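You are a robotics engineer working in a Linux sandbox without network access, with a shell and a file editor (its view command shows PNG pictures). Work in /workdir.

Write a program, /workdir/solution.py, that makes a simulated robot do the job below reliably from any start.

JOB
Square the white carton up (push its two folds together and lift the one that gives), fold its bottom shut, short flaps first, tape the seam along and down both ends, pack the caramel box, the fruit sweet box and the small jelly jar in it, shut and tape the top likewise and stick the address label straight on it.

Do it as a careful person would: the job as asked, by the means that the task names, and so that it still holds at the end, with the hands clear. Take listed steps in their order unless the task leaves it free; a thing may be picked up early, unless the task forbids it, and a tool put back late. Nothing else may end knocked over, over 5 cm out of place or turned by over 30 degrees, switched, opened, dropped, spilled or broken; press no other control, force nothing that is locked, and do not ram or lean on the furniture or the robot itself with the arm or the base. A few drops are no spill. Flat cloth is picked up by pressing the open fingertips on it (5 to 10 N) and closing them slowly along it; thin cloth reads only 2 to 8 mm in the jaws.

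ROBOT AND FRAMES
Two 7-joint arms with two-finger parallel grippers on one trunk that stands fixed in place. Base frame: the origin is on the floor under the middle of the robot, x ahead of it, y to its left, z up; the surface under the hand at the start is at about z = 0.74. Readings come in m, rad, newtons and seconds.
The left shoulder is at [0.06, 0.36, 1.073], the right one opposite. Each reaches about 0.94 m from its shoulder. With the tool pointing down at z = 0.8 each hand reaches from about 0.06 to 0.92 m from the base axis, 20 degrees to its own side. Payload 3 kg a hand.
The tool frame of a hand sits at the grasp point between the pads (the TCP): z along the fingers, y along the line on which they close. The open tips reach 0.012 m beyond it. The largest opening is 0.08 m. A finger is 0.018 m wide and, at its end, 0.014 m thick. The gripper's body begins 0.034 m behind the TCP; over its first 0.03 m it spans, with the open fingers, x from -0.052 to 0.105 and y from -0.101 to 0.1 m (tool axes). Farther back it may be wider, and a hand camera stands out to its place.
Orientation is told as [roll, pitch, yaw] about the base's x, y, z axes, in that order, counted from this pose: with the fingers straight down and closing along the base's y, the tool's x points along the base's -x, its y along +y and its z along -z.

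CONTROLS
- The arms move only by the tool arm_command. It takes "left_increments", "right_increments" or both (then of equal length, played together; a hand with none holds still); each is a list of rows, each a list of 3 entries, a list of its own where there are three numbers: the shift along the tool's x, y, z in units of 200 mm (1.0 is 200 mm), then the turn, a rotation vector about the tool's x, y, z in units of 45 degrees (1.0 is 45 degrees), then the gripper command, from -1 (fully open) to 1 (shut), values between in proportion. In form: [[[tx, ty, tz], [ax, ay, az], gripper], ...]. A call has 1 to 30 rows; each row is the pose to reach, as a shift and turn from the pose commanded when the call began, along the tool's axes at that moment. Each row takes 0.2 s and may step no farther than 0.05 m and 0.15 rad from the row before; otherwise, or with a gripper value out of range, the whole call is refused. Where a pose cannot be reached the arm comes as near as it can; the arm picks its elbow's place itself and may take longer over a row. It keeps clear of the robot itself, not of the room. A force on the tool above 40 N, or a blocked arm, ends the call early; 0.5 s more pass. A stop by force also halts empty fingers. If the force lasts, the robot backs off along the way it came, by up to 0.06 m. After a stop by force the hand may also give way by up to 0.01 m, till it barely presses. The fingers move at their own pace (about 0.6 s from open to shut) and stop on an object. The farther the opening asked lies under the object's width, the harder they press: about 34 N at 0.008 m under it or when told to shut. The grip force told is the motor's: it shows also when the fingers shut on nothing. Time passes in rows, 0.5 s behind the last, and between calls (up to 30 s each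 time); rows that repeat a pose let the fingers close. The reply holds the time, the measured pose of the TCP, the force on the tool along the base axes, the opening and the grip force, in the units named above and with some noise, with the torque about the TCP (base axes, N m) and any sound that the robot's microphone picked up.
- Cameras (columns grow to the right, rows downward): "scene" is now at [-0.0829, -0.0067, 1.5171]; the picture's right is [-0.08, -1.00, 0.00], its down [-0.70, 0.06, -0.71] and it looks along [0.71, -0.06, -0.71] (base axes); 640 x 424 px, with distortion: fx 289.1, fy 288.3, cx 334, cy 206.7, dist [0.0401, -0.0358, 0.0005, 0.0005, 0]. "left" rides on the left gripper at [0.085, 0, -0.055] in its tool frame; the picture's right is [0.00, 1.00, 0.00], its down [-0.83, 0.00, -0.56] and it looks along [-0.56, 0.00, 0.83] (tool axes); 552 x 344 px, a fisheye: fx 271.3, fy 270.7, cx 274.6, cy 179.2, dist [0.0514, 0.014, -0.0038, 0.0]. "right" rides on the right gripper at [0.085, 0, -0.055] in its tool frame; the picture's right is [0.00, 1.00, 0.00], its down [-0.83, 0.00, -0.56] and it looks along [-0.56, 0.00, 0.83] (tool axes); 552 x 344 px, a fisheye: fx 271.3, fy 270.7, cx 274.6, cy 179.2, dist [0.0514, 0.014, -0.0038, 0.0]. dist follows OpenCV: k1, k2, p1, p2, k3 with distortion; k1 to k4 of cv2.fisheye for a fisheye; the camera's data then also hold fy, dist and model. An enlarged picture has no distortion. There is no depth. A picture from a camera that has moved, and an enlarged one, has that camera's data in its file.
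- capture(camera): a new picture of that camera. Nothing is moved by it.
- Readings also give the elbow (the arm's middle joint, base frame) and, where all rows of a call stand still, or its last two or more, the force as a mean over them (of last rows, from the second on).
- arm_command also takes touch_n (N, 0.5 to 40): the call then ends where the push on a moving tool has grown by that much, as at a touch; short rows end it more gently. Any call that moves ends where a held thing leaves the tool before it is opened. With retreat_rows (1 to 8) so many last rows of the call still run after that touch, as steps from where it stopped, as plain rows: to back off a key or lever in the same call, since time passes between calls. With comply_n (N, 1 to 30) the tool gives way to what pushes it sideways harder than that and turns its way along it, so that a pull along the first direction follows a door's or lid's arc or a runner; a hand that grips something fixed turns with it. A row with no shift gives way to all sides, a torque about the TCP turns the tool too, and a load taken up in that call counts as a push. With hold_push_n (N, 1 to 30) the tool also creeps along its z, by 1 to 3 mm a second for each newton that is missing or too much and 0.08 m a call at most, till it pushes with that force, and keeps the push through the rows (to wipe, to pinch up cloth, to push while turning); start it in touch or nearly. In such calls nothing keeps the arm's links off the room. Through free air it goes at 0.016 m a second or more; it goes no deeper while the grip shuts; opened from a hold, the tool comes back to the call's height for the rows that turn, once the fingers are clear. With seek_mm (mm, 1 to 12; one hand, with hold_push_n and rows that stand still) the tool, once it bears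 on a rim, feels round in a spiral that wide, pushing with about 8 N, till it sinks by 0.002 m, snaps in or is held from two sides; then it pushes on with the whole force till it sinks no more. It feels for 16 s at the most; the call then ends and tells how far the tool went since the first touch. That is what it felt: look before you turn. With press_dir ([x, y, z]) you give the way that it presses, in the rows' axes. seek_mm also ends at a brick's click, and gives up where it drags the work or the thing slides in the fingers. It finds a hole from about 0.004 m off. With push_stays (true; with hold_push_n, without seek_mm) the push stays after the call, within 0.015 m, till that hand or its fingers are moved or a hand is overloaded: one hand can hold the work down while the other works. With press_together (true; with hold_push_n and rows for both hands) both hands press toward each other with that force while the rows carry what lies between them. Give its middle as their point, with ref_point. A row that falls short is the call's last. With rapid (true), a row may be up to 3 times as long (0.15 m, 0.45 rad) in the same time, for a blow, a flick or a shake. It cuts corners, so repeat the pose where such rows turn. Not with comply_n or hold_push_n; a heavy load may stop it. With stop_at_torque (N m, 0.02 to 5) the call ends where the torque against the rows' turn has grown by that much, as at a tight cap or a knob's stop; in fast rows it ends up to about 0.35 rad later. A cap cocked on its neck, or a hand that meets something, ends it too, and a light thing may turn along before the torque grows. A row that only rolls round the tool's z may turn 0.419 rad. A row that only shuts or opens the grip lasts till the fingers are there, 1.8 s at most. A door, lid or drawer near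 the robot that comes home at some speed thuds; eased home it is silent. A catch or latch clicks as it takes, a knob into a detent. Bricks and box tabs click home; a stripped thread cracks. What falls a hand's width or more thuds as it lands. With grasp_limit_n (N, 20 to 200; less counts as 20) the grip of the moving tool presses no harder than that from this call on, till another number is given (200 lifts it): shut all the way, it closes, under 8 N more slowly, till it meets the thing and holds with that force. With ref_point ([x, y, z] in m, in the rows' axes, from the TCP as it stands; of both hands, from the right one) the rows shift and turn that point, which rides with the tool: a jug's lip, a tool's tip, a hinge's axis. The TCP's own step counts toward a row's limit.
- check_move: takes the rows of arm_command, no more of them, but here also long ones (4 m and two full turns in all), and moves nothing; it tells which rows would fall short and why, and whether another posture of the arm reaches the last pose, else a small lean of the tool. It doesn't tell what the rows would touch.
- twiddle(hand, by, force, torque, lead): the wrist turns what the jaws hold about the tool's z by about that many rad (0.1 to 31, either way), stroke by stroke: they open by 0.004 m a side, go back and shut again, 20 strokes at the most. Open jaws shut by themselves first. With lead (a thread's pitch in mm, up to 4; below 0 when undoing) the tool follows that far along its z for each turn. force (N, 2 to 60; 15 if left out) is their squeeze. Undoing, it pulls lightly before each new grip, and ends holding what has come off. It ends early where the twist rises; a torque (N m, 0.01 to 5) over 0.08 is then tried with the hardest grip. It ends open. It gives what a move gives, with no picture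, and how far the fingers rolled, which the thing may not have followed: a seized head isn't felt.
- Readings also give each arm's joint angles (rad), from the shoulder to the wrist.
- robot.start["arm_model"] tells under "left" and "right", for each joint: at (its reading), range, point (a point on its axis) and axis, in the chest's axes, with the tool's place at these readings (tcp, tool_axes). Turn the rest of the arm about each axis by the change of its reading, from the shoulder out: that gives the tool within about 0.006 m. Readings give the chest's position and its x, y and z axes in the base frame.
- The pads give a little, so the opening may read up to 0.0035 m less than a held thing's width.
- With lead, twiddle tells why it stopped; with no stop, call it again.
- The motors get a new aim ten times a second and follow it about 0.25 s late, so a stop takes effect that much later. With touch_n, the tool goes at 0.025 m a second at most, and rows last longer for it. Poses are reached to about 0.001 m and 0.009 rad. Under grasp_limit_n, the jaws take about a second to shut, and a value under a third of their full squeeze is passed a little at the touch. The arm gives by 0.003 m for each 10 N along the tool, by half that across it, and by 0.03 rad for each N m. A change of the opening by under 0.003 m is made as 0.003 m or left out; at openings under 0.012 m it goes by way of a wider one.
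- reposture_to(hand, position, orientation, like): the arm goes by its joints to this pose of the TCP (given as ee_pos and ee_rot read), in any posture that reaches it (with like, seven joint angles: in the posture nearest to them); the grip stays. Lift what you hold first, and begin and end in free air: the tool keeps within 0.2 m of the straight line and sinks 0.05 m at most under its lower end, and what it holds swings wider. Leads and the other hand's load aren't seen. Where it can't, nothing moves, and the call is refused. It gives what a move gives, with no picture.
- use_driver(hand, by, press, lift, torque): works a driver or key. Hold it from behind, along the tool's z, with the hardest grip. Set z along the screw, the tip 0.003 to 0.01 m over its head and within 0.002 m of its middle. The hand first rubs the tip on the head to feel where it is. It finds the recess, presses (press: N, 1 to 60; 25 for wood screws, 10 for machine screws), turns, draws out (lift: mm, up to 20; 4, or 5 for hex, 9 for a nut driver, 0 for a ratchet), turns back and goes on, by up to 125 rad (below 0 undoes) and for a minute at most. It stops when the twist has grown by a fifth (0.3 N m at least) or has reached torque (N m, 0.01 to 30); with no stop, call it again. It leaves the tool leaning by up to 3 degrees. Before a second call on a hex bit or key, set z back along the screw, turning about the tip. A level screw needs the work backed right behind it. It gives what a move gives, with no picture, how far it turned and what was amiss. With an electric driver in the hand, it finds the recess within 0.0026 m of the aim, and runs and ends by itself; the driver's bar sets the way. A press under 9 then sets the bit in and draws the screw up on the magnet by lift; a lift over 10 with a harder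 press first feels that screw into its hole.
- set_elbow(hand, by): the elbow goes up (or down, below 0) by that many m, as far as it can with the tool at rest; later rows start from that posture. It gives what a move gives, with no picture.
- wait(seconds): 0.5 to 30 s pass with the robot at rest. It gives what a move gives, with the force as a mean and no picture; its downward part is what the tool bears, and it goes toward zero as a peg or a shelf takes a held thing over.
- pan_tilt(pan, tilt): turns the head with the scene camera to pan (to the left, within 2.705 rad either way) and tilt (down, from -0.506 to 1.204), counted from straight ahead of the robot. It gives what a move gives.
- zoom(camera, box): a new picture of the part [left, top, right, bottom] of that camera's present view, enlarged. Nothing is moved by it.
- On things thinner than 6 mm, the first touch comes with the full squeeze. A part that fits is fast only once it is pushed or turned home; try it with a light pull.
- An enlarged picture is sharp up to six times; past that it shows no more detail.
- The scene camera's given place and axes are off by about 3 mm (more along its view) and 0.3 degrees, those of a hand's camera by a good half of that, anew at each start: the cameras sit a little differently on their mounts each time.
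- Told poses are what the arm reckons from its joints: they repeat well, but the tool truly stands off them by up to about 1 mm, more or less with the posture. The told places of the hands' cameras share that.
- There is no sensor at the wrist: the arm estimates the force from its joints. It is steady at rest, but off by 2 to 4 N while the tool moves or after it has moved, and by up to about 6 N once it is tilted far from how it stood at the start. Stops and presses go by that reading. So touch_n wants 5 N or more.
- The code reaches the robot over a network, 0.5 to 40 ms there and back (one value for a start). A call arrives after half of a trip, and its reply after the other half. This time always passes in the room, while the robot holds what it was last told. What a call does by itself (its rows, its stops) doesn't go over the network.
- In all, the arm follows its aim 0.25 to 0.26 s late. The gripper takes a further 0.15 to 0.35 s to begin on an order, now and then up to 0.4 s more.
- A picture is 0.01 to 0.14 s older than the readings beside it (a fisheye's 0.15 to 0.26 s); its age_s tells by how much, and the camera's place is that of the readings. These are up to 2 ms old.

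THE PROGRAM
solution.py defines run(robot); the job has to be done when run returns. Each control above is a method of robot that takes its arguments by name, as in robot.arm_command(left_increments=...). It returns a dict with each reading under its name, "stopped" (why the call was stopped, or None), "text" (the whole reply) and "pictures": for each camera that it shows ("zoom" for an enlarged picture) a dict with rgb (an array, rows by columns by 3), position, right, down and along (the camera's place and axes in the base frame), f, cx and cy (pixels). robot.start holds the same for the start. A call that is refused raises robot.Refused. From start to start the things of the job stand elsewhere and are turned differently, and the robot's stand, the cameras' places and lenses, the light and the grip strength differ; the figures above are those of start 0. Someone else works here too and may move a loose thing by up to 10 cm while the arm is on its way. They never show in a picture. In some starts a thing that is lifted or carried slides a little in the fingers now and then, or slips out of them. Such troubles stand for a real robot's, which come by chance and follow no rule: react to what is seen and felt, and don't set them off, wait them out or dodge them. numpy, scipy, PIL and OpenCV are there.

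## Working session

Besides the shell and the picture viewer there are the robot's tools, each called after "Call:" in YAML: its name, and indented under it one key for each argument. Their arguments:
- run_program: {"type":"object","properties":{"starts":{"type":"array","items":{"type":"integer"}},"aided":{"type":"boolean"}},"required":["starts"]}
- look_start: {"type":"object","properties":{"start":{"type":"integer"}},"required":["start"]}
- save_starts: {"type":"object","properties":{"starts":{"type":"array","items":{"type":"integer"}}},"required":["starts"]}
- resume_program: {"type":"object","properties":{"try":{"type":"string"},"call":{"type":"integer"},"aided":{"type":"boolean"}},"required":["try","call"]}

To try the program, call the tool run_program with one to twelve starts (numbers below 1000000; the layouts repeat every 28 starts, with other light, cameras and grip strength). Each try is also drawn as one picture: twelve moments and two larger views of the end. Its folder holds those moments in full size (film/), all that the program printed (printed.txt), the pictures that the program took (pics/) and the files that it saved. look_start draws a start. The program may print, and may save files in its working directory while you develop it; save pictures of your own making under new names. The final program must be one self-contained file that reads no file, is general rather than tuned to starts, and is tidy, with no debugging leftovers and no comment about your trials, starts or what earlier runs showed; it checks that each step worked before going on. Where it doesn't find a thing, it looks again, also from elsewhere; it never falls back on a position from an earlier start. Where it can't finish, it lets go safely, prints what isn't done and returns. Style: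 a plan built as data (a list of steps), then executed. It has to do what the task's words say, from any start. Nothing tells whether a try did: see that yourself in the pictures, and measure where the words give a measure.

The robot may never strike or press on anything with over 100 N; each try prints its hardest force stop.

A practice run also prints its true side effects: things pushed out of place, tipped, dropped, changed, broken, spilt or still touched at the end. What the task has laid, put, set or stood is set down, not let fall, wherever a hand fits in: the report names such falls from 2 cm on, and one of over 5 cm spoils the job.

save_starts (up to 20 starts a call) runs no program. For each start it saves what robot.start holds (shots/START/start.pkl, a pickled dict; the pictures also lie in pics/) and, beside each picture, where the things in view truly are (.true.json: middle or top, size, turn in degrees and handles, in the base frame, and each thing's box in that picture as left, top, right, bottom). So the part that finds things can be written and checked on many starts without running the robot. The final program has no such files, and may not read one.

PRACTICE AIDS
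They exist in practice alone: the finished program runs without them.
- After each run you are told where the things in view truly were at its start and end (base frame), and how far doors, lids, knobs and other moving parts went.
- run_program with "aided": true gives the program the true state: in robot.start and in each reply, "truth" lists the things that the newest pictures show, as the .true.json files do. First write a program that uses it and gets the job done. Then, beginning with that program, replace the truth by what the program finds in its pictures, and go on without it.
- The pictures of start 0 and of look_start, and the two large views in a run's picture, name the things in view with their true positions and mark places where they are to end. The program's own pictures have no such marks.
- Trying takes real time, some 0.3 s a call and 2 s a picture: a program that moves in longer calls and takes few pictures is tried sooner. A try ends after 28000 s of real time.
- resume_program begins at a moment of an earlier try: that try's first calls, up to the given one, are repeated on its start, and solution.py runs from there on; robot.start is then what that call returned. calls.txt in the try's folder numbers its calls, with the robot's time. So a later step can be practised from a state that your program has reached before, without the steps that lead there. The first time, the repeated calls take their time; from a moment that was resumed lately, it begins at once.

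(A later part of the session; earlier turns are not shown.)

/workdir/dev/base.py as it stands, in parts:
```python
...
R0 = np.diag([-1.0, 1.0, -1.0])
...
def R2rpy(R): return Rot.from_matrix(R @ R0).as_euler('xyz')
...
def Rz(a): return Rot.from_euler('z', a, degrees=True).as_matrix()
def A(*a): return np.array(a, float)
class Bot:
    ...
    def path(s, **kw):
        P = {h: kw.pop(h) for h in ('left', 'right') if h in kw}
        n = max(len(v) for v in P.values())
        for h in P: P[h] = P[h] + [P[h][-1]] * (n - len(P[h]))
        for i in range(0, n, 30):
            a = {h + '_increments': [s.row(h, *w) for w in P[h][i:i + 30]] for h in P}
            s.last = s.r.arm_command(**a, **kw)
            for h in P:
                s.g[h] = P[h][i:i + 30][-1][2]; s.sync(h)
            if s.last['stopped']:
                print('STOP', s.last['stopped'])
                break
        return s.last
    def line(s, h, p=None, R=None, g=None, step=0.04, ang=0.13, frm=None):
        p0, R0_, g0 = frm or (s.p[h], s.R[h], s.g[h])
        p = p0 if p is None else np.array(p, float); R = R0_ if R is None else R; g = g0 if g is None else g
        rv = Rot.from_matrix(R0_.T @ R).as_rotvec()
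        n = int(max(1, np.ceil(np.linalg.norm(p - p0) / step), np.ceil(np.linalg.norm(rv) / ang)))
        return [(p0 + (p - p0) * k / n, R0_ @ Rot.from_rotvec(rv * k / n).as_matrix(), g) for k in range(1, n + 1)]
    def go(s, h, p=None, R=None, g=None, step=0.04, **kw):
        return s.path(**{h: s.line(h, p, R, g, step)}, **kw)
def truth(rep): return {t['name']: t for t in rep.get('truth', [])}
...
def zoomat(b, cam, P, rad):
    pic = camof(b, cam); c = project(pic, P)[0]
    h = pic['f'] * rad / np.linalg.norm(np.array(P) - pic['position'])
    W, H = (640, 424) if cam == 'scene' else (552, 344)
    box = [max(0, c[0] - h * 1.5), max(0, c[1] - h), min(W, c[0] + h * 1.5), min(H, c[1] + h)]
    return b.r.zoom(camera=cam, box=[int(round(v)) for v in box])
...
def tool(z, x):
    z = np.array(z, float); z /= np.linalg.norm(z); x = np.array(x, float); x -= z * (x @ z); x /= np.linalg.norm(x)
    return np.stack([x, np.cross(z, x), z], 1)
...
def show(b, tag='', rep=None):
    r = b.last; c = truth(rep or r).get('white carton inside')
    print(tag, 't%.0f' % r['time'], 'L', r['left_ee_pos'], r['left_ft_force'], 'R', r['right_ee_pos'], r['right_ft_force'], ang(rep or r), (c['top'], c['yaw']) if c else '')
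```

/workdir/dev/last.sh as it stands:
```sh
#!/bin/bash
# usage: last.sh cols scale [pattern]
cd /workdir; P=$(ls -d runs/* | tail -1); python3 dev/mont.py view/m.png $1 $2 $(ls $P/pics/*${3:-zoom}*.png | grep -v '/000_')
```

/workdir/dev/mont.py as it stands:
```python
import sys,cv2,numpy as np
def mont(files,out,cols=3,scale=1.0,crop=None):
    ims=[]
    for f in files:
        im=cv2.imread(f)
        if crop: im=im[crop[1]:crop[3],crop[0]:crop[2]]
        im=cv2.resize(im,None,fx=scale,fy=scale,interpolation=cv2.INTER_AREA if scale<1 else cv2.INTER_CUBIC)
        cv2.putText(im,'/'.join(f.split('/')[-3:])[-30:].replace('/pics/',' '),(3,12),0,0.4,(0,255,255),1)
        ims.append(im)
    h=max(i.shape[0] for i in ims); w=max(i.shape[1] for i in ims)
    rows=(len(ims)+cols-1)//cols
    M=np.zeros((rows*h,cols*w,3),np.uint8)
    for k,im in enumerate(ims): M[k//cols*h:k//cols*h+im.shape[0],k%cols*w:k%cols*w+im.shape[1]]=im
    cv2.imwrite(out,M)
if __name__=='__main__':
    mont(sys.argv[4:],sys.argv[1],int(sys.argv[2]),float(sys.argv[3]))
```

View /workdir/view/m.png

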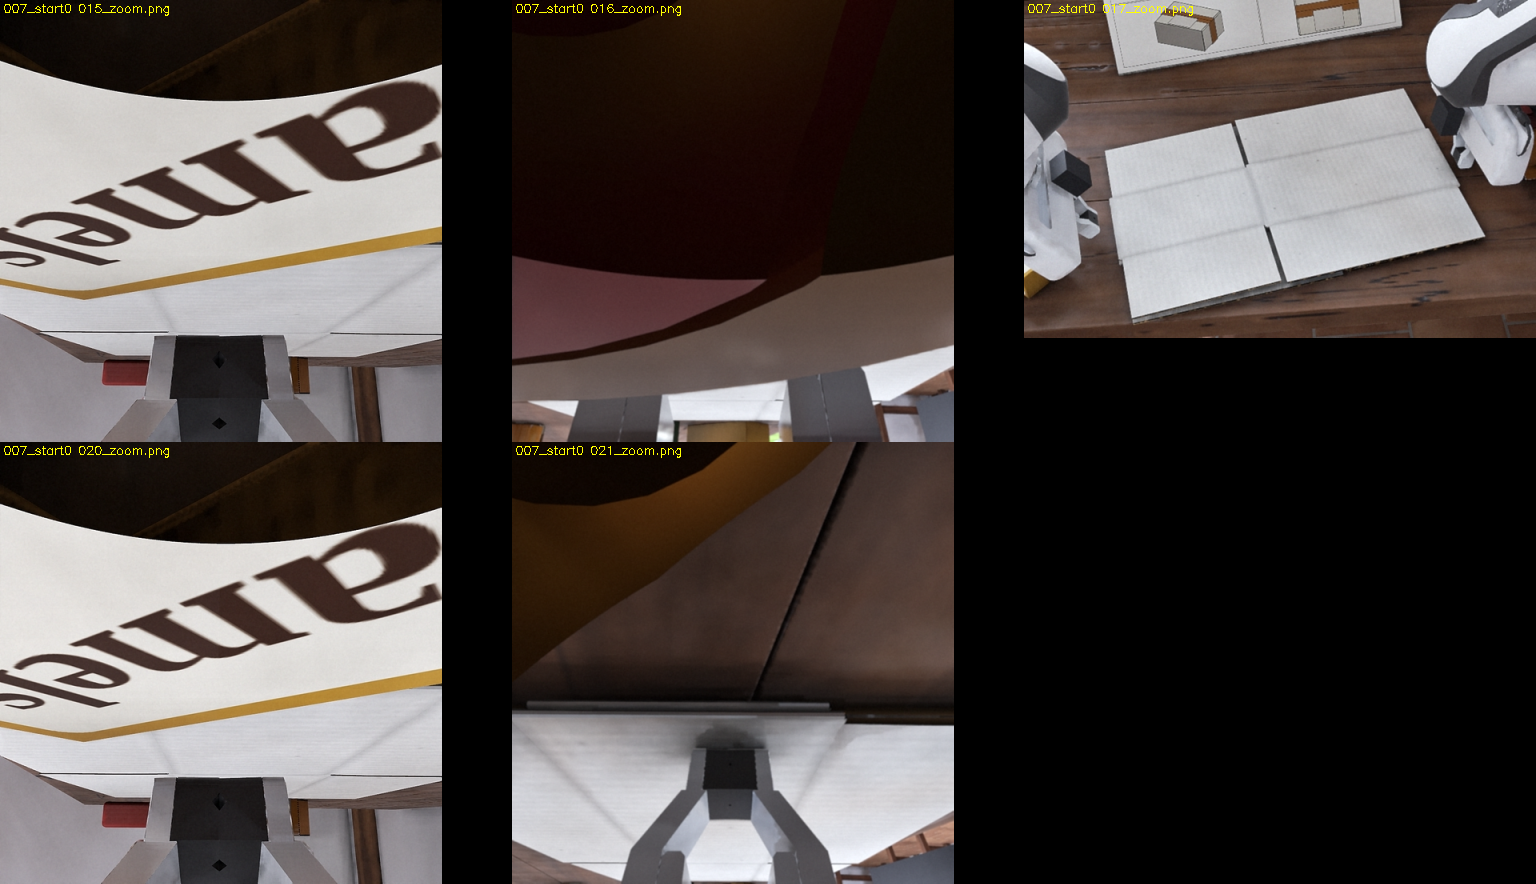

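```bash
cd /workdir; cat > dev/kin.py <<'E'
# ---- arm model (right arm; the left one is its mirror image)
DH = [(0, 0, 0), (0, 0, -1), (0, 0.316, 1), (0.0825, 0, 1), (-0.0825, 0.384, -1), (0, 0, 1), (0.088, 0, 1)]
Q_LO = A(-2.862, -1.728, -2.862, 0.105, -2.862, -0.576, -3.648)
Q_HI = A(2.862, 1.728, 2.862, 3.037, 2.862, 3.124, 2.077)
Q_SIGN = A(1, 1, 1, -1, 1, -1, 1)
Q_ZERO = A(0, 0, 0, 0, 0, np.pi, 0)
Q_HOME = A(0.0, 0.1, 0.0, 2.1, 0.0, 0.95, 0.0)
SHOULDER = A(0.06, -0.36, 1.0732)
MIRROR = np.diag([1.0, -1.0, 1.0])
def frames(q):
    p, R, out = SHOULDER, np.eye(3), []
    for (a, d, s), t in zip(DH, Q_ZERO + Q_SIGN * q):
        c, n = np.cos(t), np.sin(t)
        if s == 0: step, turn = A(a, 0, d), np.array([[c, -n, 0], [n, c, 0], [0, 0, 1]])
        else: step, turn = A(a, -s * d, 0), np.array([[c, -n, 0], [0, 0, -s], [s * n, s * c, 0]])
        p = p + R @ step; R = R @ turn; out.append((p, R))
    out.append((p + R[:, 2] * 0.207, R @ np.diag([-1.0, -1.0, 1.0])))
    return out
def fk(h, q):
    p, R = frames(np.array(q))[-1]
    return (p, R) if h == 'right' else (MIRROR @ p, MIRROR @ R @ MIRROR)
def ik(h, p, R, q, iters=30, pull=0.0, home=Q_HOME):
    if h == 'left': p, R = MIRROR @ p, MIRROR @ R @ MIRROR
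    q = np.array(q, float)
    for i in range(iters):
        F = frames(q); tp, tR = F[-1]
        e = np.r_[p - tp, 0.3 * cv2.Rodrigues(R @ tR.T)[0][:, 0]]
        err = np.linalg.norm(e)
        if err < 2e-4 and (pull == 0 or i > iters // 2): break
        Z = np.array([f[1][:, 2] for f in F[:7]]) * Q_SIGN[:, None]
        J = np.vstack([np.cross(Z, tp - np.array([f[0] for f in F[:7]])).T, 0.3 * Z.T])
        free = np.ones(7)
        for _ in range(2):
            Jf = J * free
            Ji = Jf.T @ np.linalg.inv(Jf @ Jf.T + 2e-4 * np.eye(6))
            dq = Ji @ e
            if pull and i <= iters // 2: dq += free * ((np.eye(7) - Ji @ Jf) @ (pull * (home - q)))
            stuck = ((q <= Q_LO + 1e-6) & (dq < 0)) | ((q >= Q_HI - 1e-6) & (dq > 0))
            if not stuck.any(): break
            free[stuck] = 0
        q = np.clip(q + dq * min(1, 0.4 / (np.abs(dq).max() + 1e-9)), Q_LO, Q_HI)
    return q, err
ARM_BALLS = [(2, (0, 0, -0.2), 0.065), (2, (0, 0, -0.1), 0.06), (2, (0.08, 0.06, 0), 0.06), (3, (0, 0, 0.06), 0.06), (3, (0, 0, 0), 0.06),
             (3, (-0.08, 0.08, 0), 0.06), (4, (0, 0, -0.22), 0.06), (4, (0, 0.045, -0.17), 0.05), (4, (0, 0.08, -0.11), 0.035),
             (4, (0, 0.09, -0.06), 0.035), (4, (0, 0.07, 0), 0.06), (5, (0, 0, 0), 0.055), (5, (0.088, 0.035, 0), 0.048), (5, (0.088, -0.01, 0), 0.05),
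             (5, (0.045, 0.02, 0), 0.055), (6, (0, 0, 0.075), 0.046)]
def hand_balls(g):
    B = [(x, y, z, 0.016) for y in np.linspace(-0.086, 0.086, 9) for x, z in ((-0.008, -0.05), (0.008, -0.05), (-0.016, -0.085), (0.016, -0.085))]
    B += [(x, y, z, 0.008) for x in (0.075, 0.097) for y in (-0.01, 0.01) for z in (-0.043, -0.067)] + [(0.055, 0, -0.08, 0.012)]
    for s in (-1, 1):
        B += [(0, s * (g / 2 + 0.006), 0.003, 0.009), (0, s * (g / 2 + 0.008), -0.01, 0.009), (0, s * (g / 2 + 0.015), -0.024, 0.011)]
    return np.array(B)
def balls(h, q, g=0.08):
    F = frames(np.array(q)); H = hand_balls(g)
    P = np.vstack([[F[k][0] + F[k][1] @ A(*c) for k, c, _ in ARM_BALLS], F[7][0] + H[:, :3] @ F[7][1].T])
    return (P if h == 'right' else P @ MIRROR), np.r_[[r for *_, r in ARM_BALLS], H[:, 3]]
def box_gap(P, r, box):
    c, R, half = box
    d = np.abs((P - c) @ R) - half
    return np.linalg.norm(np.maximum(d, 0), axis=1) + np.minimum(d.max(1), 0) - r
E
python3 - <<'E'
import sys; sys.path.insert(0,'/workdir/dev')
from off import *
exec(open('dev/kin.py').read())
for h,q,p,r in [('right',[-0.323, 0.956, 0.515, 1.262, -0.485, 1.044, -2.869],[0.8094, -0.3408, 0.8601],[0.002, 0.002, 3.121]),('right',[0.045, 0.883, -0.222, 1.237, 0.201, 1.04, 1.37],[0.8104, -0.4395, 0.8805],[0.002, 0.0, -1.569]),('left',[0.169, 0.435, 0.23, 1.983, -0.145, 0.744, -0.853],[0.6245, 0.1276, 0.8897],R2rpy(tool([0,0,-1],-Rz(-77)[:,0])))]:
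    P,R=fk(h,q); print(P-p,R2rpy(R),r)
# does a least-norm step predict the arm's elbow?
q=np.array([0.257, 0.113, 0.099, 2.033, -0.014, 0.995, 0.361]); p0,R_=fk('right',q)
t=time.time()
for k in np.linspace(0,1,20): q,e=ik('right',p0+(A(0.4,-0.55,1.05)-p0)*k,R0,q)
print(q.round(3),[-0.138, -0.494, -0.353, 2.594, -0.194, 1.025, -0.351],time.time()-t)
q=np.array([0.257, 0.113, 0.099, 2.033, -0.014, 0.995, 0.361])
for k in np.linspace(0,1,20): q,e=ik('right',p0+(A(0.6924, -0.1654, 0.8906)-p0)*k,Rz(103*k)@R0,q)
print(q.round(3),[0.054, 0.571, 0.272, 1.766, -0.195, 0.827, -1.379])
E
```

```text
[-0.00020301  0.0001864   0.00017776] [6.98898634e-04 1.10011381e-03 3.12004441e+00] [0.002, 0.002, 3.121]
[0.00053096 0.00013831 0.00063035] [ 0.0028825   0.00181304 -1.56963613] [0.002, 0.0, -1.569]
[ 0.00015067  0.00074269 -0.00012189] [-0.0030847   0.00434528 -1.3387551 ] [ 0.          0.         -1.34390352]
[-0.13  -0.493 -0.363  2.594 -0.198  1.023 -0.348] [-0.138, -0.494, -0.353, 2.594, -0.194, 1.025, -0.351] 0.016908645629882812
[ 0.062  0.571  0.264  1.764 -0.192  0.832 -1.381] [0.054, 0.571, 0.272, 1.766, -0.195, 0.827, -1.379]
```

```bash
cd /workdir; cat > dev/chk.py <<'E'
def world_boxes(T):
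    W = {'table': (A(1.0, 0, 0.64), np.eye(3), A(0.6, 1.5, 0.1))}
    for n, t in T.items():
        if 'size' in t and 'centre' in t and 'carton' not in n and 'label' != n.split()[-1] and t.get('tilt', 0) < 5:
            R = Rz(t['yaw']); c = np.array(t['centre'])
            if 'gun' in n:
                W['roll'] = (c + R @ A(0.037, 0.008, 0), R, A(0.054, 0.054, 0.029)); W['handle'] = (c + R @ A(-0.092, -0.018, 0), R, A(0.062, 0.011, 0.017))
                W['roller'] = (c + R @ A(0.13, -0.04, 0), R, A(0.024, 0.024, 0.026))
            else: W[n] = (c, R, np.array(t['size']) / 2)
    return W
def check(b, P, W):
    q = {h: np.array(b.last[h + '_joint angles']) for h in ('left', 'right')}; worst = {}
    for i in range(max(len(v) for v in P.values())):
        S = {}
        for h in q:
            g = b.g[h]
            if h in P:
                p, R, g = P[h][min(i, len(P[h]) - 1)]; q[h], e = ik(h, p, R, q[h])
                if e > 0.002: worst[h, 'reach'] = min(worst.get((h, 'reach'), (1, 0)), (-e, i))
            S[h] = balls(h, q[h], g)
            if h in P:
                for n, box in W.items():
                    d = box_gap(*S[h], box)[:-6]
                    if d.min() < 0.004: worst[h, n] = min(worst.get((h, n), (1, 0)), (round(d.min(), 4), i, int(d.argmin())))
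        d = (np.linalg.norm(S['left'][0][:, None] - S['right'][0], axis=2) - S['left'][1][:, None] - S['right'][1]).min()
        if d < 0.02: worst['arms'] = min(worst.get('arms', (1, 0)), (round(d, 4), i))
    return worst
_path = Bot.path
def _checked(s, **kw):
    s.T = getattr(s, 'T', {}); s.T.update(truth(s.r.start) if not s.T else {}); s.T.update(truth(s.last))
    W = {k: v for k, v in world_boxes(s.T).items() if k not in getattr(s, 'skip', ())}
    w = check(s, {h: kw[h] for h in ('left', 'right') if h in kw}, W)
    if w:
        print('  CHECK', w)
        if 'touch_n' not in kw and any(v[0] < -0.003 and k[1] != 'reach' for k, v in w.items()): raise SystemExit('collision')
    return _path(s, **kw)
Bot.path = _checked
E
cat > dev/mk.sh <<'E'
#!/bin/bash
cd /workdir; cat dev/base.py dev/kin.py dev/chk.py ${1:-dev/e1.py} > solution.py; python3 -m py_compile solution.py
E
chmod +x dev/mk.sh
sed -i "s/print('STOP', s.last\['stopped'\])/print('STOP', s.last['stopped'][:100].replace('the force on the tool ', '').replace('stopped in ', '').split(';')[0])/" dev/base.py
cat > dev/e1.py <<'E'
def run(robot):
    b = Bot(robot)
    T = truth(robot.start); t = T['white carton inside']; C = Rz(t['yaw']); u, v, w = C.T; o = np.array(t['top']) + v * 0.0475; o[2] = 0.74
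    at = lambda a, c, d: o + C @ A(a, c, d)
    sn, cs = lambda a: np.sin(np.radians(a)), lambda a: np.cos(np.radians(a))
    RL = tool(-w * cs(15) + u * sn(15), -u); RR = tool(-w * cs(10) - u * sn(10), -u)
    V = -0.02
    b.path(left=b.line('left', at(-0.145, V, 0.1), RL, 0.0), right=b.line('right', at(0.315, V, 0.1), RR, 0.0))
    b.path(left=b.line('left', at(-0.145, V, 0.025), RL, 0.0, step=0.02), right=b.line('right', at(0.315, V, 0.025), RR, 0.0, step=0.02))
    b.go('left', at(-0.145, V, 0.005), step=0.005, touch_n=6); show(b, 'table L')
    b.go('left', b.p['left'] + w * 0.002)
    b.go('right', at(0.315, V, 0.005), step=0.005, touch_n=6); show(b, 'table R')
    b.go('right', b.p['right'] + w * 0.002)
    b.go('right', b.p['right'] - u * 0.045, step=0.003, touch_n=6); show(b, 'push')
    print(C.T @ (b.p['right'] - o), C.T @ (b.p['left'] - o))
    zoomat(b, 'left', at(-0.125, V, 0), 0.04); zoomat(b, 'right', at(0.29, V, 0), 0.06)
    r = zoomat(b, 'scene', at(0.08, 0, 0.05), 0.2); show(b, '', r)
    p0 = b.p['right'].copy(); L = 0.168
    for a0, a1 in [(2, 10), (10, 20), (20, 35), (35, 50)]:
        W = [(p0 + u * L * (cs(a) - 1) - u * 0.001 + w * L * (sn(a) - sn(2)), RR, 0.0) for a in np.linspace(a0, a1, 9)[1:]]
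        b.path(right=W); r = zoomat(b, 'scene', at(0.08, 0, 0.05), 0.2); show(b, 'lift %d' % a1, r)
E
dev/mk.sh
```

```text
(no output)
```

Call:
run_program:
  starts: [20]
  aided: true

```text
start 20: the program ran to its end; ended at 20 s after 18 calls; force stops 1, the hardest at 40 N; side effects: gift carton left is still touched; picture: runs/008_start20/film.png
truly, at the start (base frame, m): white carton middle [0.556, -0.059, 0.742], turned -78.0 degrees; caramel box middle [0.693, 0.192, 0.757], turned 68.0 degrees; white carton inside top [0.51, -0.068, 0.828], turned -78.0 degrees; fruit sweet box middle [0.559, 0.241, 0.755], turned 117.0 degrees; small jelly jar middle [0.862, 0.005, 0.769], turned 155.0 degrees; address label middle [0.476, -0.594, 0.815], turned -94.0 degrees; white carton back bottom flap middle [0.496, -0.244, 0.752], turned to 0.0 degrees (shut 90.0, open 0.0); white carton back wall middle [0.59, -0.225, 0.752], turned to 178.0 degrees (shut 90.0, open 0.0); white carton left wall middle [0.549, -0.024, 0.749], turned to 2.0 degrees (shut 90.0, open 0.0); white carton left top flap middle [0.64, -0.006, 0.749], turned to 0.0 degrees (shut 90.0, open 0.0); white carton back top flap middle [0.685, -0.206, 0.752], turned to 0.0 degrees (shut 90.0, open 0.0); white carton left bottom flap middle [0.459, -0.043, 0.749], turned to 0.0 degrees (shut 90.0, open 0.0); white carton front top flap middle [0.651, -0.039, 0.742], turned to 0.0 degrees (shut 90.0, open 0.0); white carton front bottom flap middle [0.462, -0.078, 0.742], turned to 0.0 degrees (shut 90.0, open 0.0); red tape gun middle [0.759, -0.453, 0.769], turned -1.0 degrees; label feeder middle [0.502, -0.596, 0.777], turned -94.0 degrees
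truly, at the end (base frame, m): white carton middle [0.554, -0.043, 0.742], turned -79.0 degrees; caramel box middle [0.693, 0.192, 0.757], turned 68.0 degrees; white carton inside top [0.508, -0.052, 0.828], turned -79.0 degrees; fruit sweet box middle [0.559, 0.241, 0.755], turned 117.0 degrees; small jelly jar middle [0.862, 0.005, 0.769], turned 155.0 degrees; address label middle [0.476, -0.594, 0.815], turned -94.0 degrees; white carton left wall middle [0.548, -0.008, 0.749], turned to 2.0 degrees (shut 90.0, open 0.0); white carton left bottom flap middle [0.457, -0.026, 0.749], turned to 0.0 degrees (shut 90.0, open 0.0); white carton back wall middle [0.587, -0.209, 0.752], turned to 178.0 degrees (shut 90.0, open 0.0); white carton left top flap middle [0.638, 0.01, 0.749], turned to 0.0 degrees (shut 90.0, open 0.0); white carton front bottom flap middle [0.46, -0.061, 0.742], turned to 0.0 degrees (shut 90.0, open 0.0); white carton right bottom flap middle [0.504, -0.262, 0.745], turned to -0.0 degrees (shut 90.0, open 0.0); white carton back bottom flap middle [0.493, -0.228, 0.752], turned to 0.0 degrees (shut 90.0, open 0.0); white carton front top flap middle [0.649, -0.024, 0.742], turned to 0.0 degrees (shut 90.0, open 0.0); white carton back top flap middle [0.682, -0.191, 0.752], turned to 0.0 degrees (shut 90.0, open 0.0); red tape gun middle [0.759, -0.453, 0.769], turned -1.0 degrees
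truly, parts that move: white carton back bottom flap turns from 90 (shut) to 0 (open) degrees: 0 at the start, 0 to 0 on the way, 0 at the end; white carton back wall turns from 90 (shut) to 0 (open) degrees: 178 at the start, 178 to 178 on the way, 178 at the end; white carton left wall turns from 90 (shut) to 0 (open) degrees: 2 at the start, 2 to 2 on the way, 2 at the end; white carton left top flap turns from 90 (shut) to 0 (open) degrees: 0 at the start, 0 to 0 on the way, 0 at the end; white carton back top flap turns from 90 (shut) to 0 (open) degrees: 0 at the start, 0 to 0 on the way, 0 at the end; white carton left bottom flap turns from 90 (shut) to 0 (open) degrees: 0 at the start, 0 to 0 on the way, 0 at the end; white carton front top flap turns from 90 (shut) to 0 (open) degrees: 0 at the start, 0 to 0 on the way, 0 at the end; white carton front bottom flap turns from 90 (shut) to 0 (open) degrees: 0 at the start, 0 to 0 on the way, 0 at the end
STOP row 4 (left hand): changed by as much as was asked
table L t6 L [0.5068, 0.08, 0.7542] [-0.3, 2.4, 1.7] R [0.6016, -0.3702, 0.7644] [1.2, 0.7, 0.5] bbf=0 fbf=0 lbf=0 btf=0 ftf=0 ltf=0 bw=178 lw=2 ([0.51, -0.068, 0.828], -78.0)
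STOP row 4 (right hand): passed its limit at 40 N (the readings are from
table R t8 L [0.5066, 0.08, 0.7564] [-0.9, 0.3, 1.0] R [0.6013, -0.3703, 0.7536] [2.1, 1.2, -0.5] bbf=0 fbf=0 lbf=0 btf=0 ftf=0 ltf=0 bw=178 lw=2 ([0.51, -0.068, 0.828], -78.0)
STOP row 12 (right hand): changed by as much as was asked
push t11 L [0.5066, 0.0813, 0.7565] [-1.5, 0.6, 1.8] R [0.5958, -0.3414, 0.7558] [1.4, 0.7, -1.5] bbf=0 fbf=0 lbf=0 btf=0 ftf=0 ltf=0 bw=178 lw=2 ([0.508, -0.052, 0.828], -79.0)
[ 0.28526438 -0.02041799  0.0158    ] [-0.14547274 -0.02005477  0.0165    ]
 t11 L [0.5066, 0.0813, 0.7565] [-1.5, 0.6, 1.8] R [0.5958, -0.3414, 0.7558] [1.4, 0.7, -1.5] bbf=0 fbf=0 lbf=0 rbf=-0 btf=0 ftf=0 ltf=0 bw=178 lw=2 ([0.508, -0.052, 0.828], -79.0)
lift 10 t13 L [0.5065, 0.0812, 0.7566] [-1.8, 0.6, 3.5] R [0.5942, -0.3386, 0.7787] [1.1, 1.0, 0.2] bbf=0 fbf=0 lbf=0 rbf=-0 btf=0 ftf=0 ltf=0 bw=178 lw=2 ([0.508, -0.052, 0.828], -79.0)
lift 20 t15 L [0.5065, 0.0812, 0.7566] [-1.7, 0.6, 3.2] R [0.5938, -0.3305, 0.8076] [1.5, 0.4, -0.1] bbf=0 fbf=0 lbf=0 rbf=-0 btf=0 ftf=0 ltf=0 bw=178 lw=2 ([0.508, -0.052, 0.828], -79.0)
lift 35 t18 L [0.5065, 0.0812, 0.7566] [-1.6, 1.0, 3.2] R [0.5891, -0.3105, 0.8465] [1.1, -0.4, -0.4] bbf=0 fbf=0 lbf=0 rbf=-0 btf=0 ftf=0 ltf=0 bw=178 lw=2 ([0.508, -0.052, 0.828], -79.0)
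lift 50 t20 L [0.5065, 0.0812, 0.7566] [-1.7, 0.7, 3.5] R [0.5832, -0.2813, 0.8786] [0.1, 0.1, 0.2] bbf=0 fbf=0 lbf=0 rbf=-0 btf=0 ftf=0 ltf=0 bw=178 lw=2 ([0.508, -0.052, 0.828], -79.0)
```

```bash
cd /workdir; dev/last.sh 4 0.7; tail -1 $(ls -d runs/* | tail -1)/calls.txt
```

```text
18 19.7 s zoom
```

View /workdir/view/m.png

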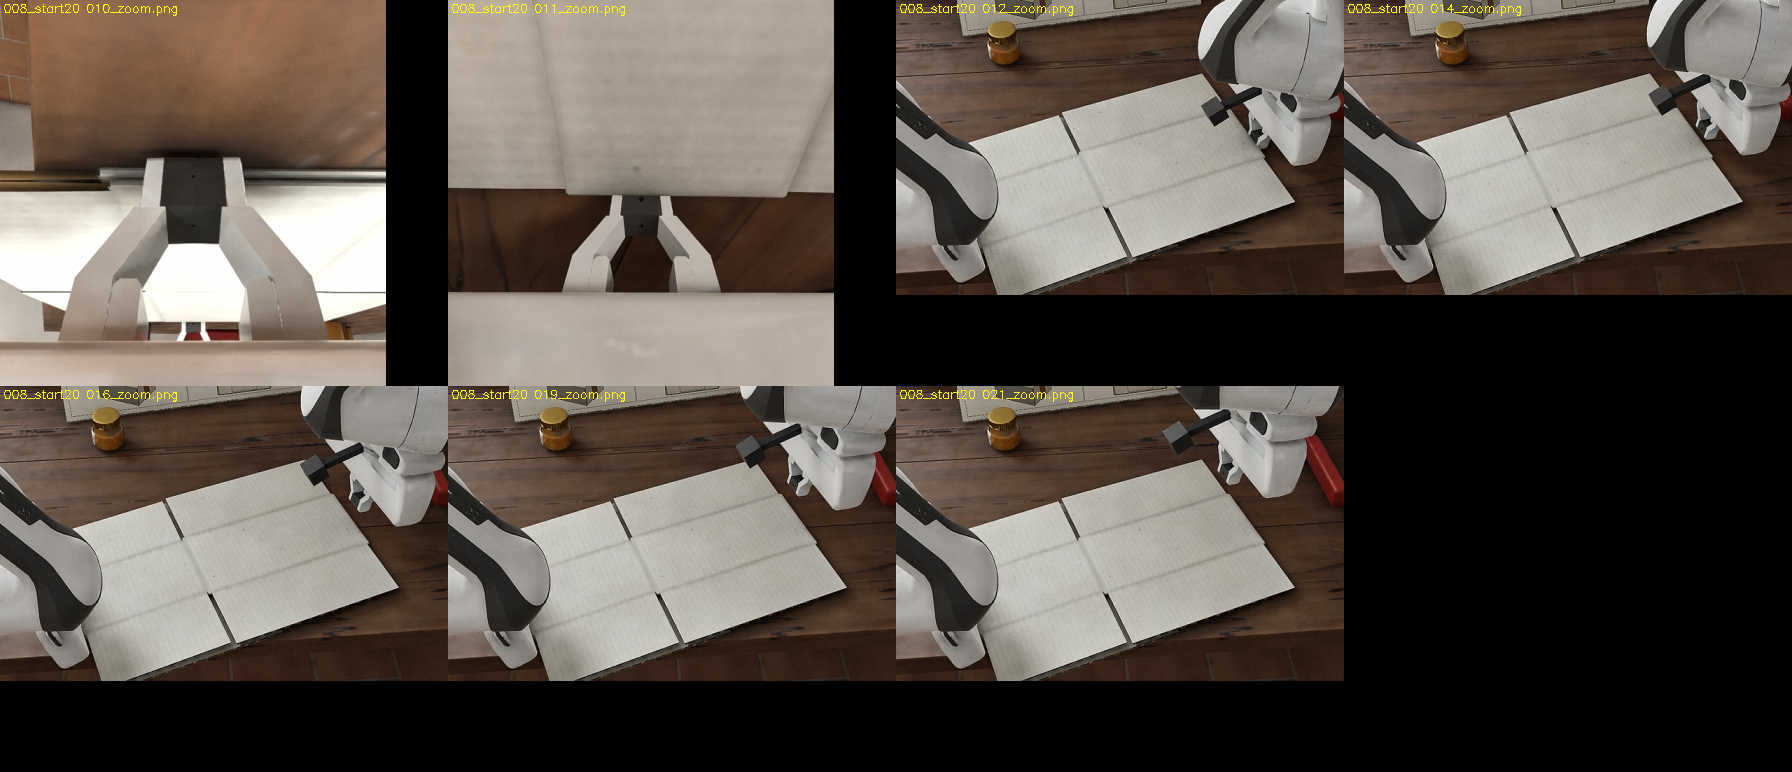

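```bash
cd /workdir; cat runs/008_start20/calls.txt | head -10; cat >> dev/base.py <<'E'
def sn(a): return np.sin(np.radians(a))
def cs(a): return np.cos(np.radians(a))
E
cat > dev/e1.py <<'E'
def run(robot):
    b = Bot(robot)
    C = Rz(-79); u, v, w = C.T; o = A(0.554, -0.043, 0.74)
    at = lambda a, c, d: o + C @ A(a, c, d)
    RR = b.R['right']
    def pd(d): return (b.R['right'].T @ d).tolist()
    b.path(right=[(b.p['right'], RR, 0.0)] * 5, hold_push_n=10, press_dir=pd(-u)); show(b, 'press')
    for k in range(4):
        W = [(b.p['right'] + w * 0.002 * i, RR, 0.0) for i in range(1, 6)]
        b.path(right=W, hold_push_n=10, press_dir=pd(-u)); r = zoomat(b, 'scene', at(0.08, 0, 0.05), 0.2); show(b, 'lift', r)
        print(C.T @ (b.p['right'] - o))
E
dev/mk.sh
```

```text
1 2.8 s arm_command
2 4.1 s arm_command
3 5.5 s arm_command
4 6.2 s arm_command
5 7.5 s arm_command
6 8.2 s arm_command
7 11.1 s arm_command
8 11.1 s zoom
9 11.1 s zoom
10 11.2 s zoom
```

Call:
resume_program:
  try: "runs/008_start20"
  call: 7
  aided: true

```text
start 20: the program ran to its end; ended at 19 s after 9 calls; force stops 1, the hardest at 40 N; side effects: gift carton right is still touched; gift carton left is still touched; picture: runs/009_start20/film.png
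truly, at the start (base frame, m): white carton middle [0.556, -0.059, 0.742], turned -78.0 degrees; caramel box middle [0.693, 0.192, 0.757], turned 68.0 degrees; white carton inside top [0.51, -0.068, 0.828], turned -78.0 degrees; fruit sweet box middle [0.559, 0.241, 0.755], turned 117.0 degrees; small jelly jar middle [0.862, 0.005, 0.769], turned 155.0 degrees; address label middle [0.476, -0.594, 0.815], turned -94.0 degrees; white carton back bottom flap middle [0.496, -0.244, 0.752], turned to 0.0 degrees (shut 90.0, open 0.0); white carton back wall middle [0.59, -0.225, 0.752], turned to 178.0 degrees (shut 90.0, open 0.0); white carton left wall middle [0.549, -0.024, 0.749], turned to 2.0 degrees (shut 90.0, open 0.0); white carton left top flap middle [0.64, -0.006, 0.749], turned to 0.0 degrees (shut 90.0, open 0.0); white carton back top flap middle [0.685, -0.206, 0.752], turned to 0.0 degrees (shut 90.0, open 0.0); white carton left bottom flap middle [0.459, -0.043, 0.749], turned to 0.0 degrees (shut 90.0, open 0.0); white carton front top flap middle [0.651, -0.039, 0.742], turned to 0.0 degrees (shut 90.0, open 0.0); white carton front bottom flap middle [0.462, -0.078, 0.742], turned to 0.0 degrees (shut 90.0, open 0.0); red tape gun middle [0.759, -0.453, 0.769], turned -1.0 degrees; label feeder middle [0.502, -0.596, 0.777], turned -94.0 degrees
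truly, at the end (base frame, m): white carton middle [0.553, -0.034, 0.754], turned -79.0 degrees; caramel box middle [0.693, 0.192, 0.757], turned 68.0 degrees; white carton inside top [0.505, -0.035, 0.84], turned -79.0 degrees; fruit sweet box middle [0.559, 0.241, 0.755], turned 117.0 degrees; small jelly jar middle [0.862, 0.005, 0.769], turned 155.0 degrees; address label middle [0.476, -0.594, 0.815], turned -94.0 degrees; white carton left wall middle [0.546, 0.001, 0.757], turned to 2.0 degrees (shut 90.0, open 0.0); white carton left bottom flap middle [0.456, -0.017, 0.757], turned to 0.0 degrees (shut 90.0, open 0.0); white carton right bottom flap middle [0.502, -0.252, 0.777], turned to -0.0 degrees (shut 90.0, open 0.0); white carton back wall middle [0.586, -0.199, 0.781], turned to 178.0 degrees (shut 90.0, open 0.0); white carton front bottom flap middle [0.459, -0.053, 0.754], turned to 0.0 degrees (shut 90.0, open 0.0); white carton left top flap middle [0.637, 0.019, 0.757], turned to 0.0 degrees (shut 90.0, open 0.0); white carton back bottom flap middle [0.491, -0.218, 0.781], turned to 0.0 degrees (shut 90.0, open 0.0); white carton front top flap middle [0.648, -0.015, 0.754], turned to 0.0 degrees (shut 90.0, open 0.0); white carton back top flap middle [0.68, -0.18, 0.781], turned to 0.0 degrees (shut 90.0, open 0.0); red tape gun middle [0.759, -0.453, 0.769], turned -1.0 degrees
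truly, parts that move: white carton back bottom flap turns from 90 (shut) to 0 (open) degrees: 0 at the start, 0 to 0 on the way, 0 at the end; white carton back wall turns from 90 (shut) to 0 (open) degrees: 178 at the start, 178 to 178 on the way, 178 at the end; white carton left wall turns from 90 (shut) to 0 (open) degrees: 2 at the start, 2 to 2 on the way, 2 at the end; white carton left top flap turns from 90 (shut) to 0 (open) degrees: 0 at the start, 0 to 0 on the way, 0 at the end; white carton back top flap turns from 90 (shut) to 0 (open) degrees: 0 at the start, 0 to 0 on the way, 0 at the end; white carton left bottom flap turns from 90 (shut) to 0 (open) degrees: 0 at the start, 0 to 0 on the way, 0 at the end; white carton front top flap turns from 90 (shut) to 0 (open) degrees: 0 at the start, 0 to 0 on the way, 0 at the end; white carton front bottom flap turns from 90 (shut) to 0 (open) degrees: 0 at the start, 0 to 0 on the way, 0 at the end
press t13 L [0.5069, 0.083, 0.7575] [-2.6, 5.6, 5.0] R [0.5943, -0.3369, 0.756] [2.9, -5.2, -1.2] bbf=0 fbf=0 lbf=0 btf=0 ftf=0 ltf=0 bw=178 lw=2 ([0.508, -0.047, 0.829], -79.0)
lift t14 L [0.5068, 0.0837, 0.7581] [-2.8, 7.3, 6.3] R [0.5942, -0.334, 0.766] [1.9, -8.7, -0.8] bbf=0 fbf=0 lbf=0 rbf=-0 btf=0 ftf=0 ltf=0 bw=178 lw=2 ([0.507, -0.043, 0.832], -79.0)
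[ 0.29332403 -0.016064    0.026     ]
lift t16 L [0.5068, 0.0838, 0.7582] [-3.0, 7.5, 6.6] R [0.593, -0.333, 0.7765] [2.7, -7.9, 0.1] bbf=0 fbf=0 lbf=0 rbf=-0 btf=0 ftf=0 ltf=0 bw=178 lw=2 ([0.506, -0.04, 0.835], -79.0)
[ 0.29211343 -0.01705115  0.0365    ]
lift t17 L [0.5068, 0.0839, 0.7584] [-3.4, 7.9, 7.0] R [0.5937, -0.3313, 0.7866] [2.5, -9.4, 0.3] bbf=0 fbf=0 lbf=0 rbf=-0 btf=0 ftf=0 ltf=0 bw=178 lw=2 ([0.506, -0.037, 0.837], -79.0)
[ 0.29057823 -0.01603963  0.0466    ]
lift t19 L [0.5069, 0.0839, 0.7584] [-3.5, 8.2, 7.3] R [0.5935, -0.3306, 0.7963] [3.1, -8.6, -0.5] bbf=0 fbf=0 lbf=0 rbf=-0 btf=0 ftf=0 ltf=0 bw=178 lw=2 ([0.505, -0.035, 0.84], -79.0)
[ 0.28985293 -0.01610239  0.0563    ]
```

```bash
cd /workdir
cat > dev/e1.py <<'E'
def run(robot):
    b = Bot(robot)
    C = Rz(-79); u, v, w = C.T; o = A(0.554, -0.043, 0.74)
    at = lambda a, c, d: o + C @ A(a, c, d)
    RR = b.R['right']
    def pd(d): return (b.R['right'].T @ d).tolist()
    for F in (10, 15, 20, 25, 30):
        b.path(right=[(b.p['right'] + w * 0.0004 * i, RR, 0.0) for i in range(1, 11)], hold_push_n=F, press_dir=pd(-u))
        r = zoomat(b, 'scene', at(0.08, 0, 0.05), 0.2); show(b, 'press %d' % F, r)
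        print(C.T @ (b.p['right'] - o))
        if truth(r)['white carton left wall']['now'] > 6: break
E
dev/mk.sh
```

```text
(no output)
```

Call:
resume_program:
  try: "runs/008_start20"
  call: 7
  aided: true

```text
start 20: the program ran to its end; ended at 24 s after 10 calls; force stops 0; side effects: gift carton right is still touched; gift carton left is still touched; picture: runs/010_start20/film.png
truly, at the start (base frame, m): white carton middle [0.556, -0.059, 0.742], turned -78.0 degrees; caramel box middle [0.693, 0.192, 0.757], turned 68.0 degrees; white carton inside top [0.51, -0.068, 0.828], turned -78.0 degrees; fruit sweet box middle [0.559, 0.241, 0.755], turned 117.0 degrees; small jelly jar middle [0.862, 0.005, 0.769], turned 155.0 degrees; address label middle [0.476, -0.594, 0.815], turned -94.0 degrees; white carton back bottom flap middle [0.496, -0.244, 0.752], turned to 0.0 degrees (shut 90.0, open 0.0); white carton back wall middle [0.59, -0.225, 0.752], turned to 178.0 degrees (shut 90.0, open 0.0); white carton left wall middle [0.549, -0.024, 0.749], turned to 2.0 degrees (shut 90.0, open 0.0); white carton left top flap middle [0.64, -0.006, 0.749], turned to 0.0 degrees (shut 90.0, open 0.0); white carton back top flap middle [0.685, -0.206, 0.752], turned to 0.0 degrees (shut 90.0, open 0.0); white carton left bottom flap middle [0.459, -0.043, 0.749], turned to 0.0 degrees (shut 90.0, open 0.0); white carton front top flap middle [0.651, -0.039, 0.742], turned to 0.0 degrees (shut 90.0, open 0.0); white carton front bottom flap middle [0.462, -0.078, 0.742], turned to 0.0 degrees (shut 90.0, open 0.0); red tape gun middle [0.759, -0.453, 0.769], turned -1.0 degrees; label feeder middle [0.502, -0.596, 0.777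], turned -94.0 degrees
truly, at the end (base frame, m): white carton middle [0.547, 0.002, 0.748], turned -79.0 degrees; white carton inside top [0.5, -0.003, 0.835], turned -79.0 degrees; fruit sweet box middle [0.559, 0.241, 0.755], turned 117.0 degrees; small jelly jar middle [0.862, 0.005, 0.769], turned 155.0 degrees; address label middle [0.476, -0.594, 0.815], turned -94.0 degrees; white carton left wall middle [0.54, 0.036, 0.753], turned to 2.0 degrees (shut 90.0, open 0.0); white carton left bottom flap middle [0.449, 0.018, 0.753], turned to 0.0 degrees (shut 90.0, open 0.0); white carton front bottom flap middle [0.452, -0.017, 0.748], turned to -0.0 degrees (shut 90.0, open 0.0); white carton right bottom flap middle [0.496, -0.217, 0.762], turned to -0.0 degrees (shut 90.0, open 0.0); white carton left top flap middle [0.631, 0.054, 0.753], turned to 0.0 degrees (shut 90.0, open 0.0); white carton back wall middle [0.58, -0.164, 0.767], turned to 178.0 degrees (shut 90.0, open 0.0); white carton front top flap middle [0.641, 0.02, 0.748], turned to -0.0 degrees (shut 90.0, open 0.0); white carton back bottom flap middle [0.485, -0.183, 0.767], turned to 0.0 degrees (shut 90.0, open 0.0); white carton back top flap middle [0.674, -0.146, 0.767], turned to 0.0 degrees (shut 90.0, open 0.0); red tape gun middle [0.759, -0.453, 0.769], turned -1.0 degrees; label feeder middle [0.502, -0.596, 0.777], turned -94.0 degrees
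truly, parts that move: white carton back bottom flap turns from 90 (shut) to 0 (open) degrees: 0 at the start, 0 to 0 on the way, 0 at the end; white carton back wall turns from 90 (shut) to 0 (open) degrees: 178 at the start, 178 to 178 on the way, 178 at the end; white carton left wall turns from 90 (shut) to 0 (open) degrees: 2 at the start, 2 to 2 on the way, 2 at the end; white carton left top flap turns from 90 (shut) to 0 (open) degrees: 0 at the start, 0 to 0 on the way, 0 at the end; white carton back top flap turns from 90 (shut) to 0 (open) degrees: 0 at the start, 0 to 0 on the way, 0 at the end; white carton left bottom flap turns from 90 (shut) to 0 (open) degrees: 0 at the start, 0 to 0 on the way, 0 at the end; white carton front top flap turns from 90 (shut) to 0 (open) degrees: 0 at the start, 0 to 0 on the way, -0 at the end; white carton front bottom flap turns from 90 (shut) to 0 (open) degrees: 0 at the start, 0 to 0 on the way, -0 at the end
press 10 t14 L [0.507, 0.0836, 0.758] [-3.1, 6.6, 6.3] R [0.594, -0.3336, 0.7597] [2.9, -7.6, -0.9] bbf=0 fbf=0 lbf=0 rbf=-0 btf=0 ftf=0 ltf=0 bw=178 lw=2 ([0.507, -0.044, 0.83], -79.0)
[ 0.29289322 -0.01618401  0.0197    ]
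press 15 t16 L [0.5071, 0.0849, 0.7587] [-4.3, 9.0, 8.8] R [0.5932, -0.3286, 0.7643] [3.4, -13.1, -1.0] bbf=0 fbf=0 lbf=0 rbf=-0 btf=0 ftf=0 ltf=0 bw=178 lw=2 ([0.506, -0.038, 0.831], -79.0)
[ 0.28783244 -0.01601526  0.0243    ]
press 20 t19 L [0.5074, 0.0861, 0.76] [-5.0, 13.5, 11.8] R [0.5921, -0.3229, 0.7682] [5.3, -17.7, -0.4] bbf=0 fbf=0 lbf=0 rbf=-0 btf=0 ftf=0 ltf=0 bw=178 lw=2 ([0.505, -0.031, 0.832], -79.0)
[ 0.28202727 -0.01600744  0.0282    ]
press 25 t21 L [0.5083, 0.0853, 0.7622] [-3.6, 13.8, 15.5] R [0.5895, -0.3133, 0.7727] [3.7, -16.3, -0.2] bbf=0 fbf=-0 lbf=0 rbf=-0 btf=0 ftf=-0 ltf=0 bw=178 lw=2 ([0.503, -0.021, 0.834], -79.0)
[ 0.27210755 -0.01672791  0.0327    ]
press 30 t24 L [0.5089, 0.0867, 0.7632] [-5.0, 16.2, 17.4] R [0.5865, -0.296, 0.7769] [5.9, -22.2, -0.9] bbf=0 fbf=-0 lbf=0 rbf=-0 btf=0 ftf=-0 ltf=0 bw=178 lw=2 ([0.5, -0.003, 0.835], -79.0)
[ 0.25455297 -0.01637179  0.0369    ]
```

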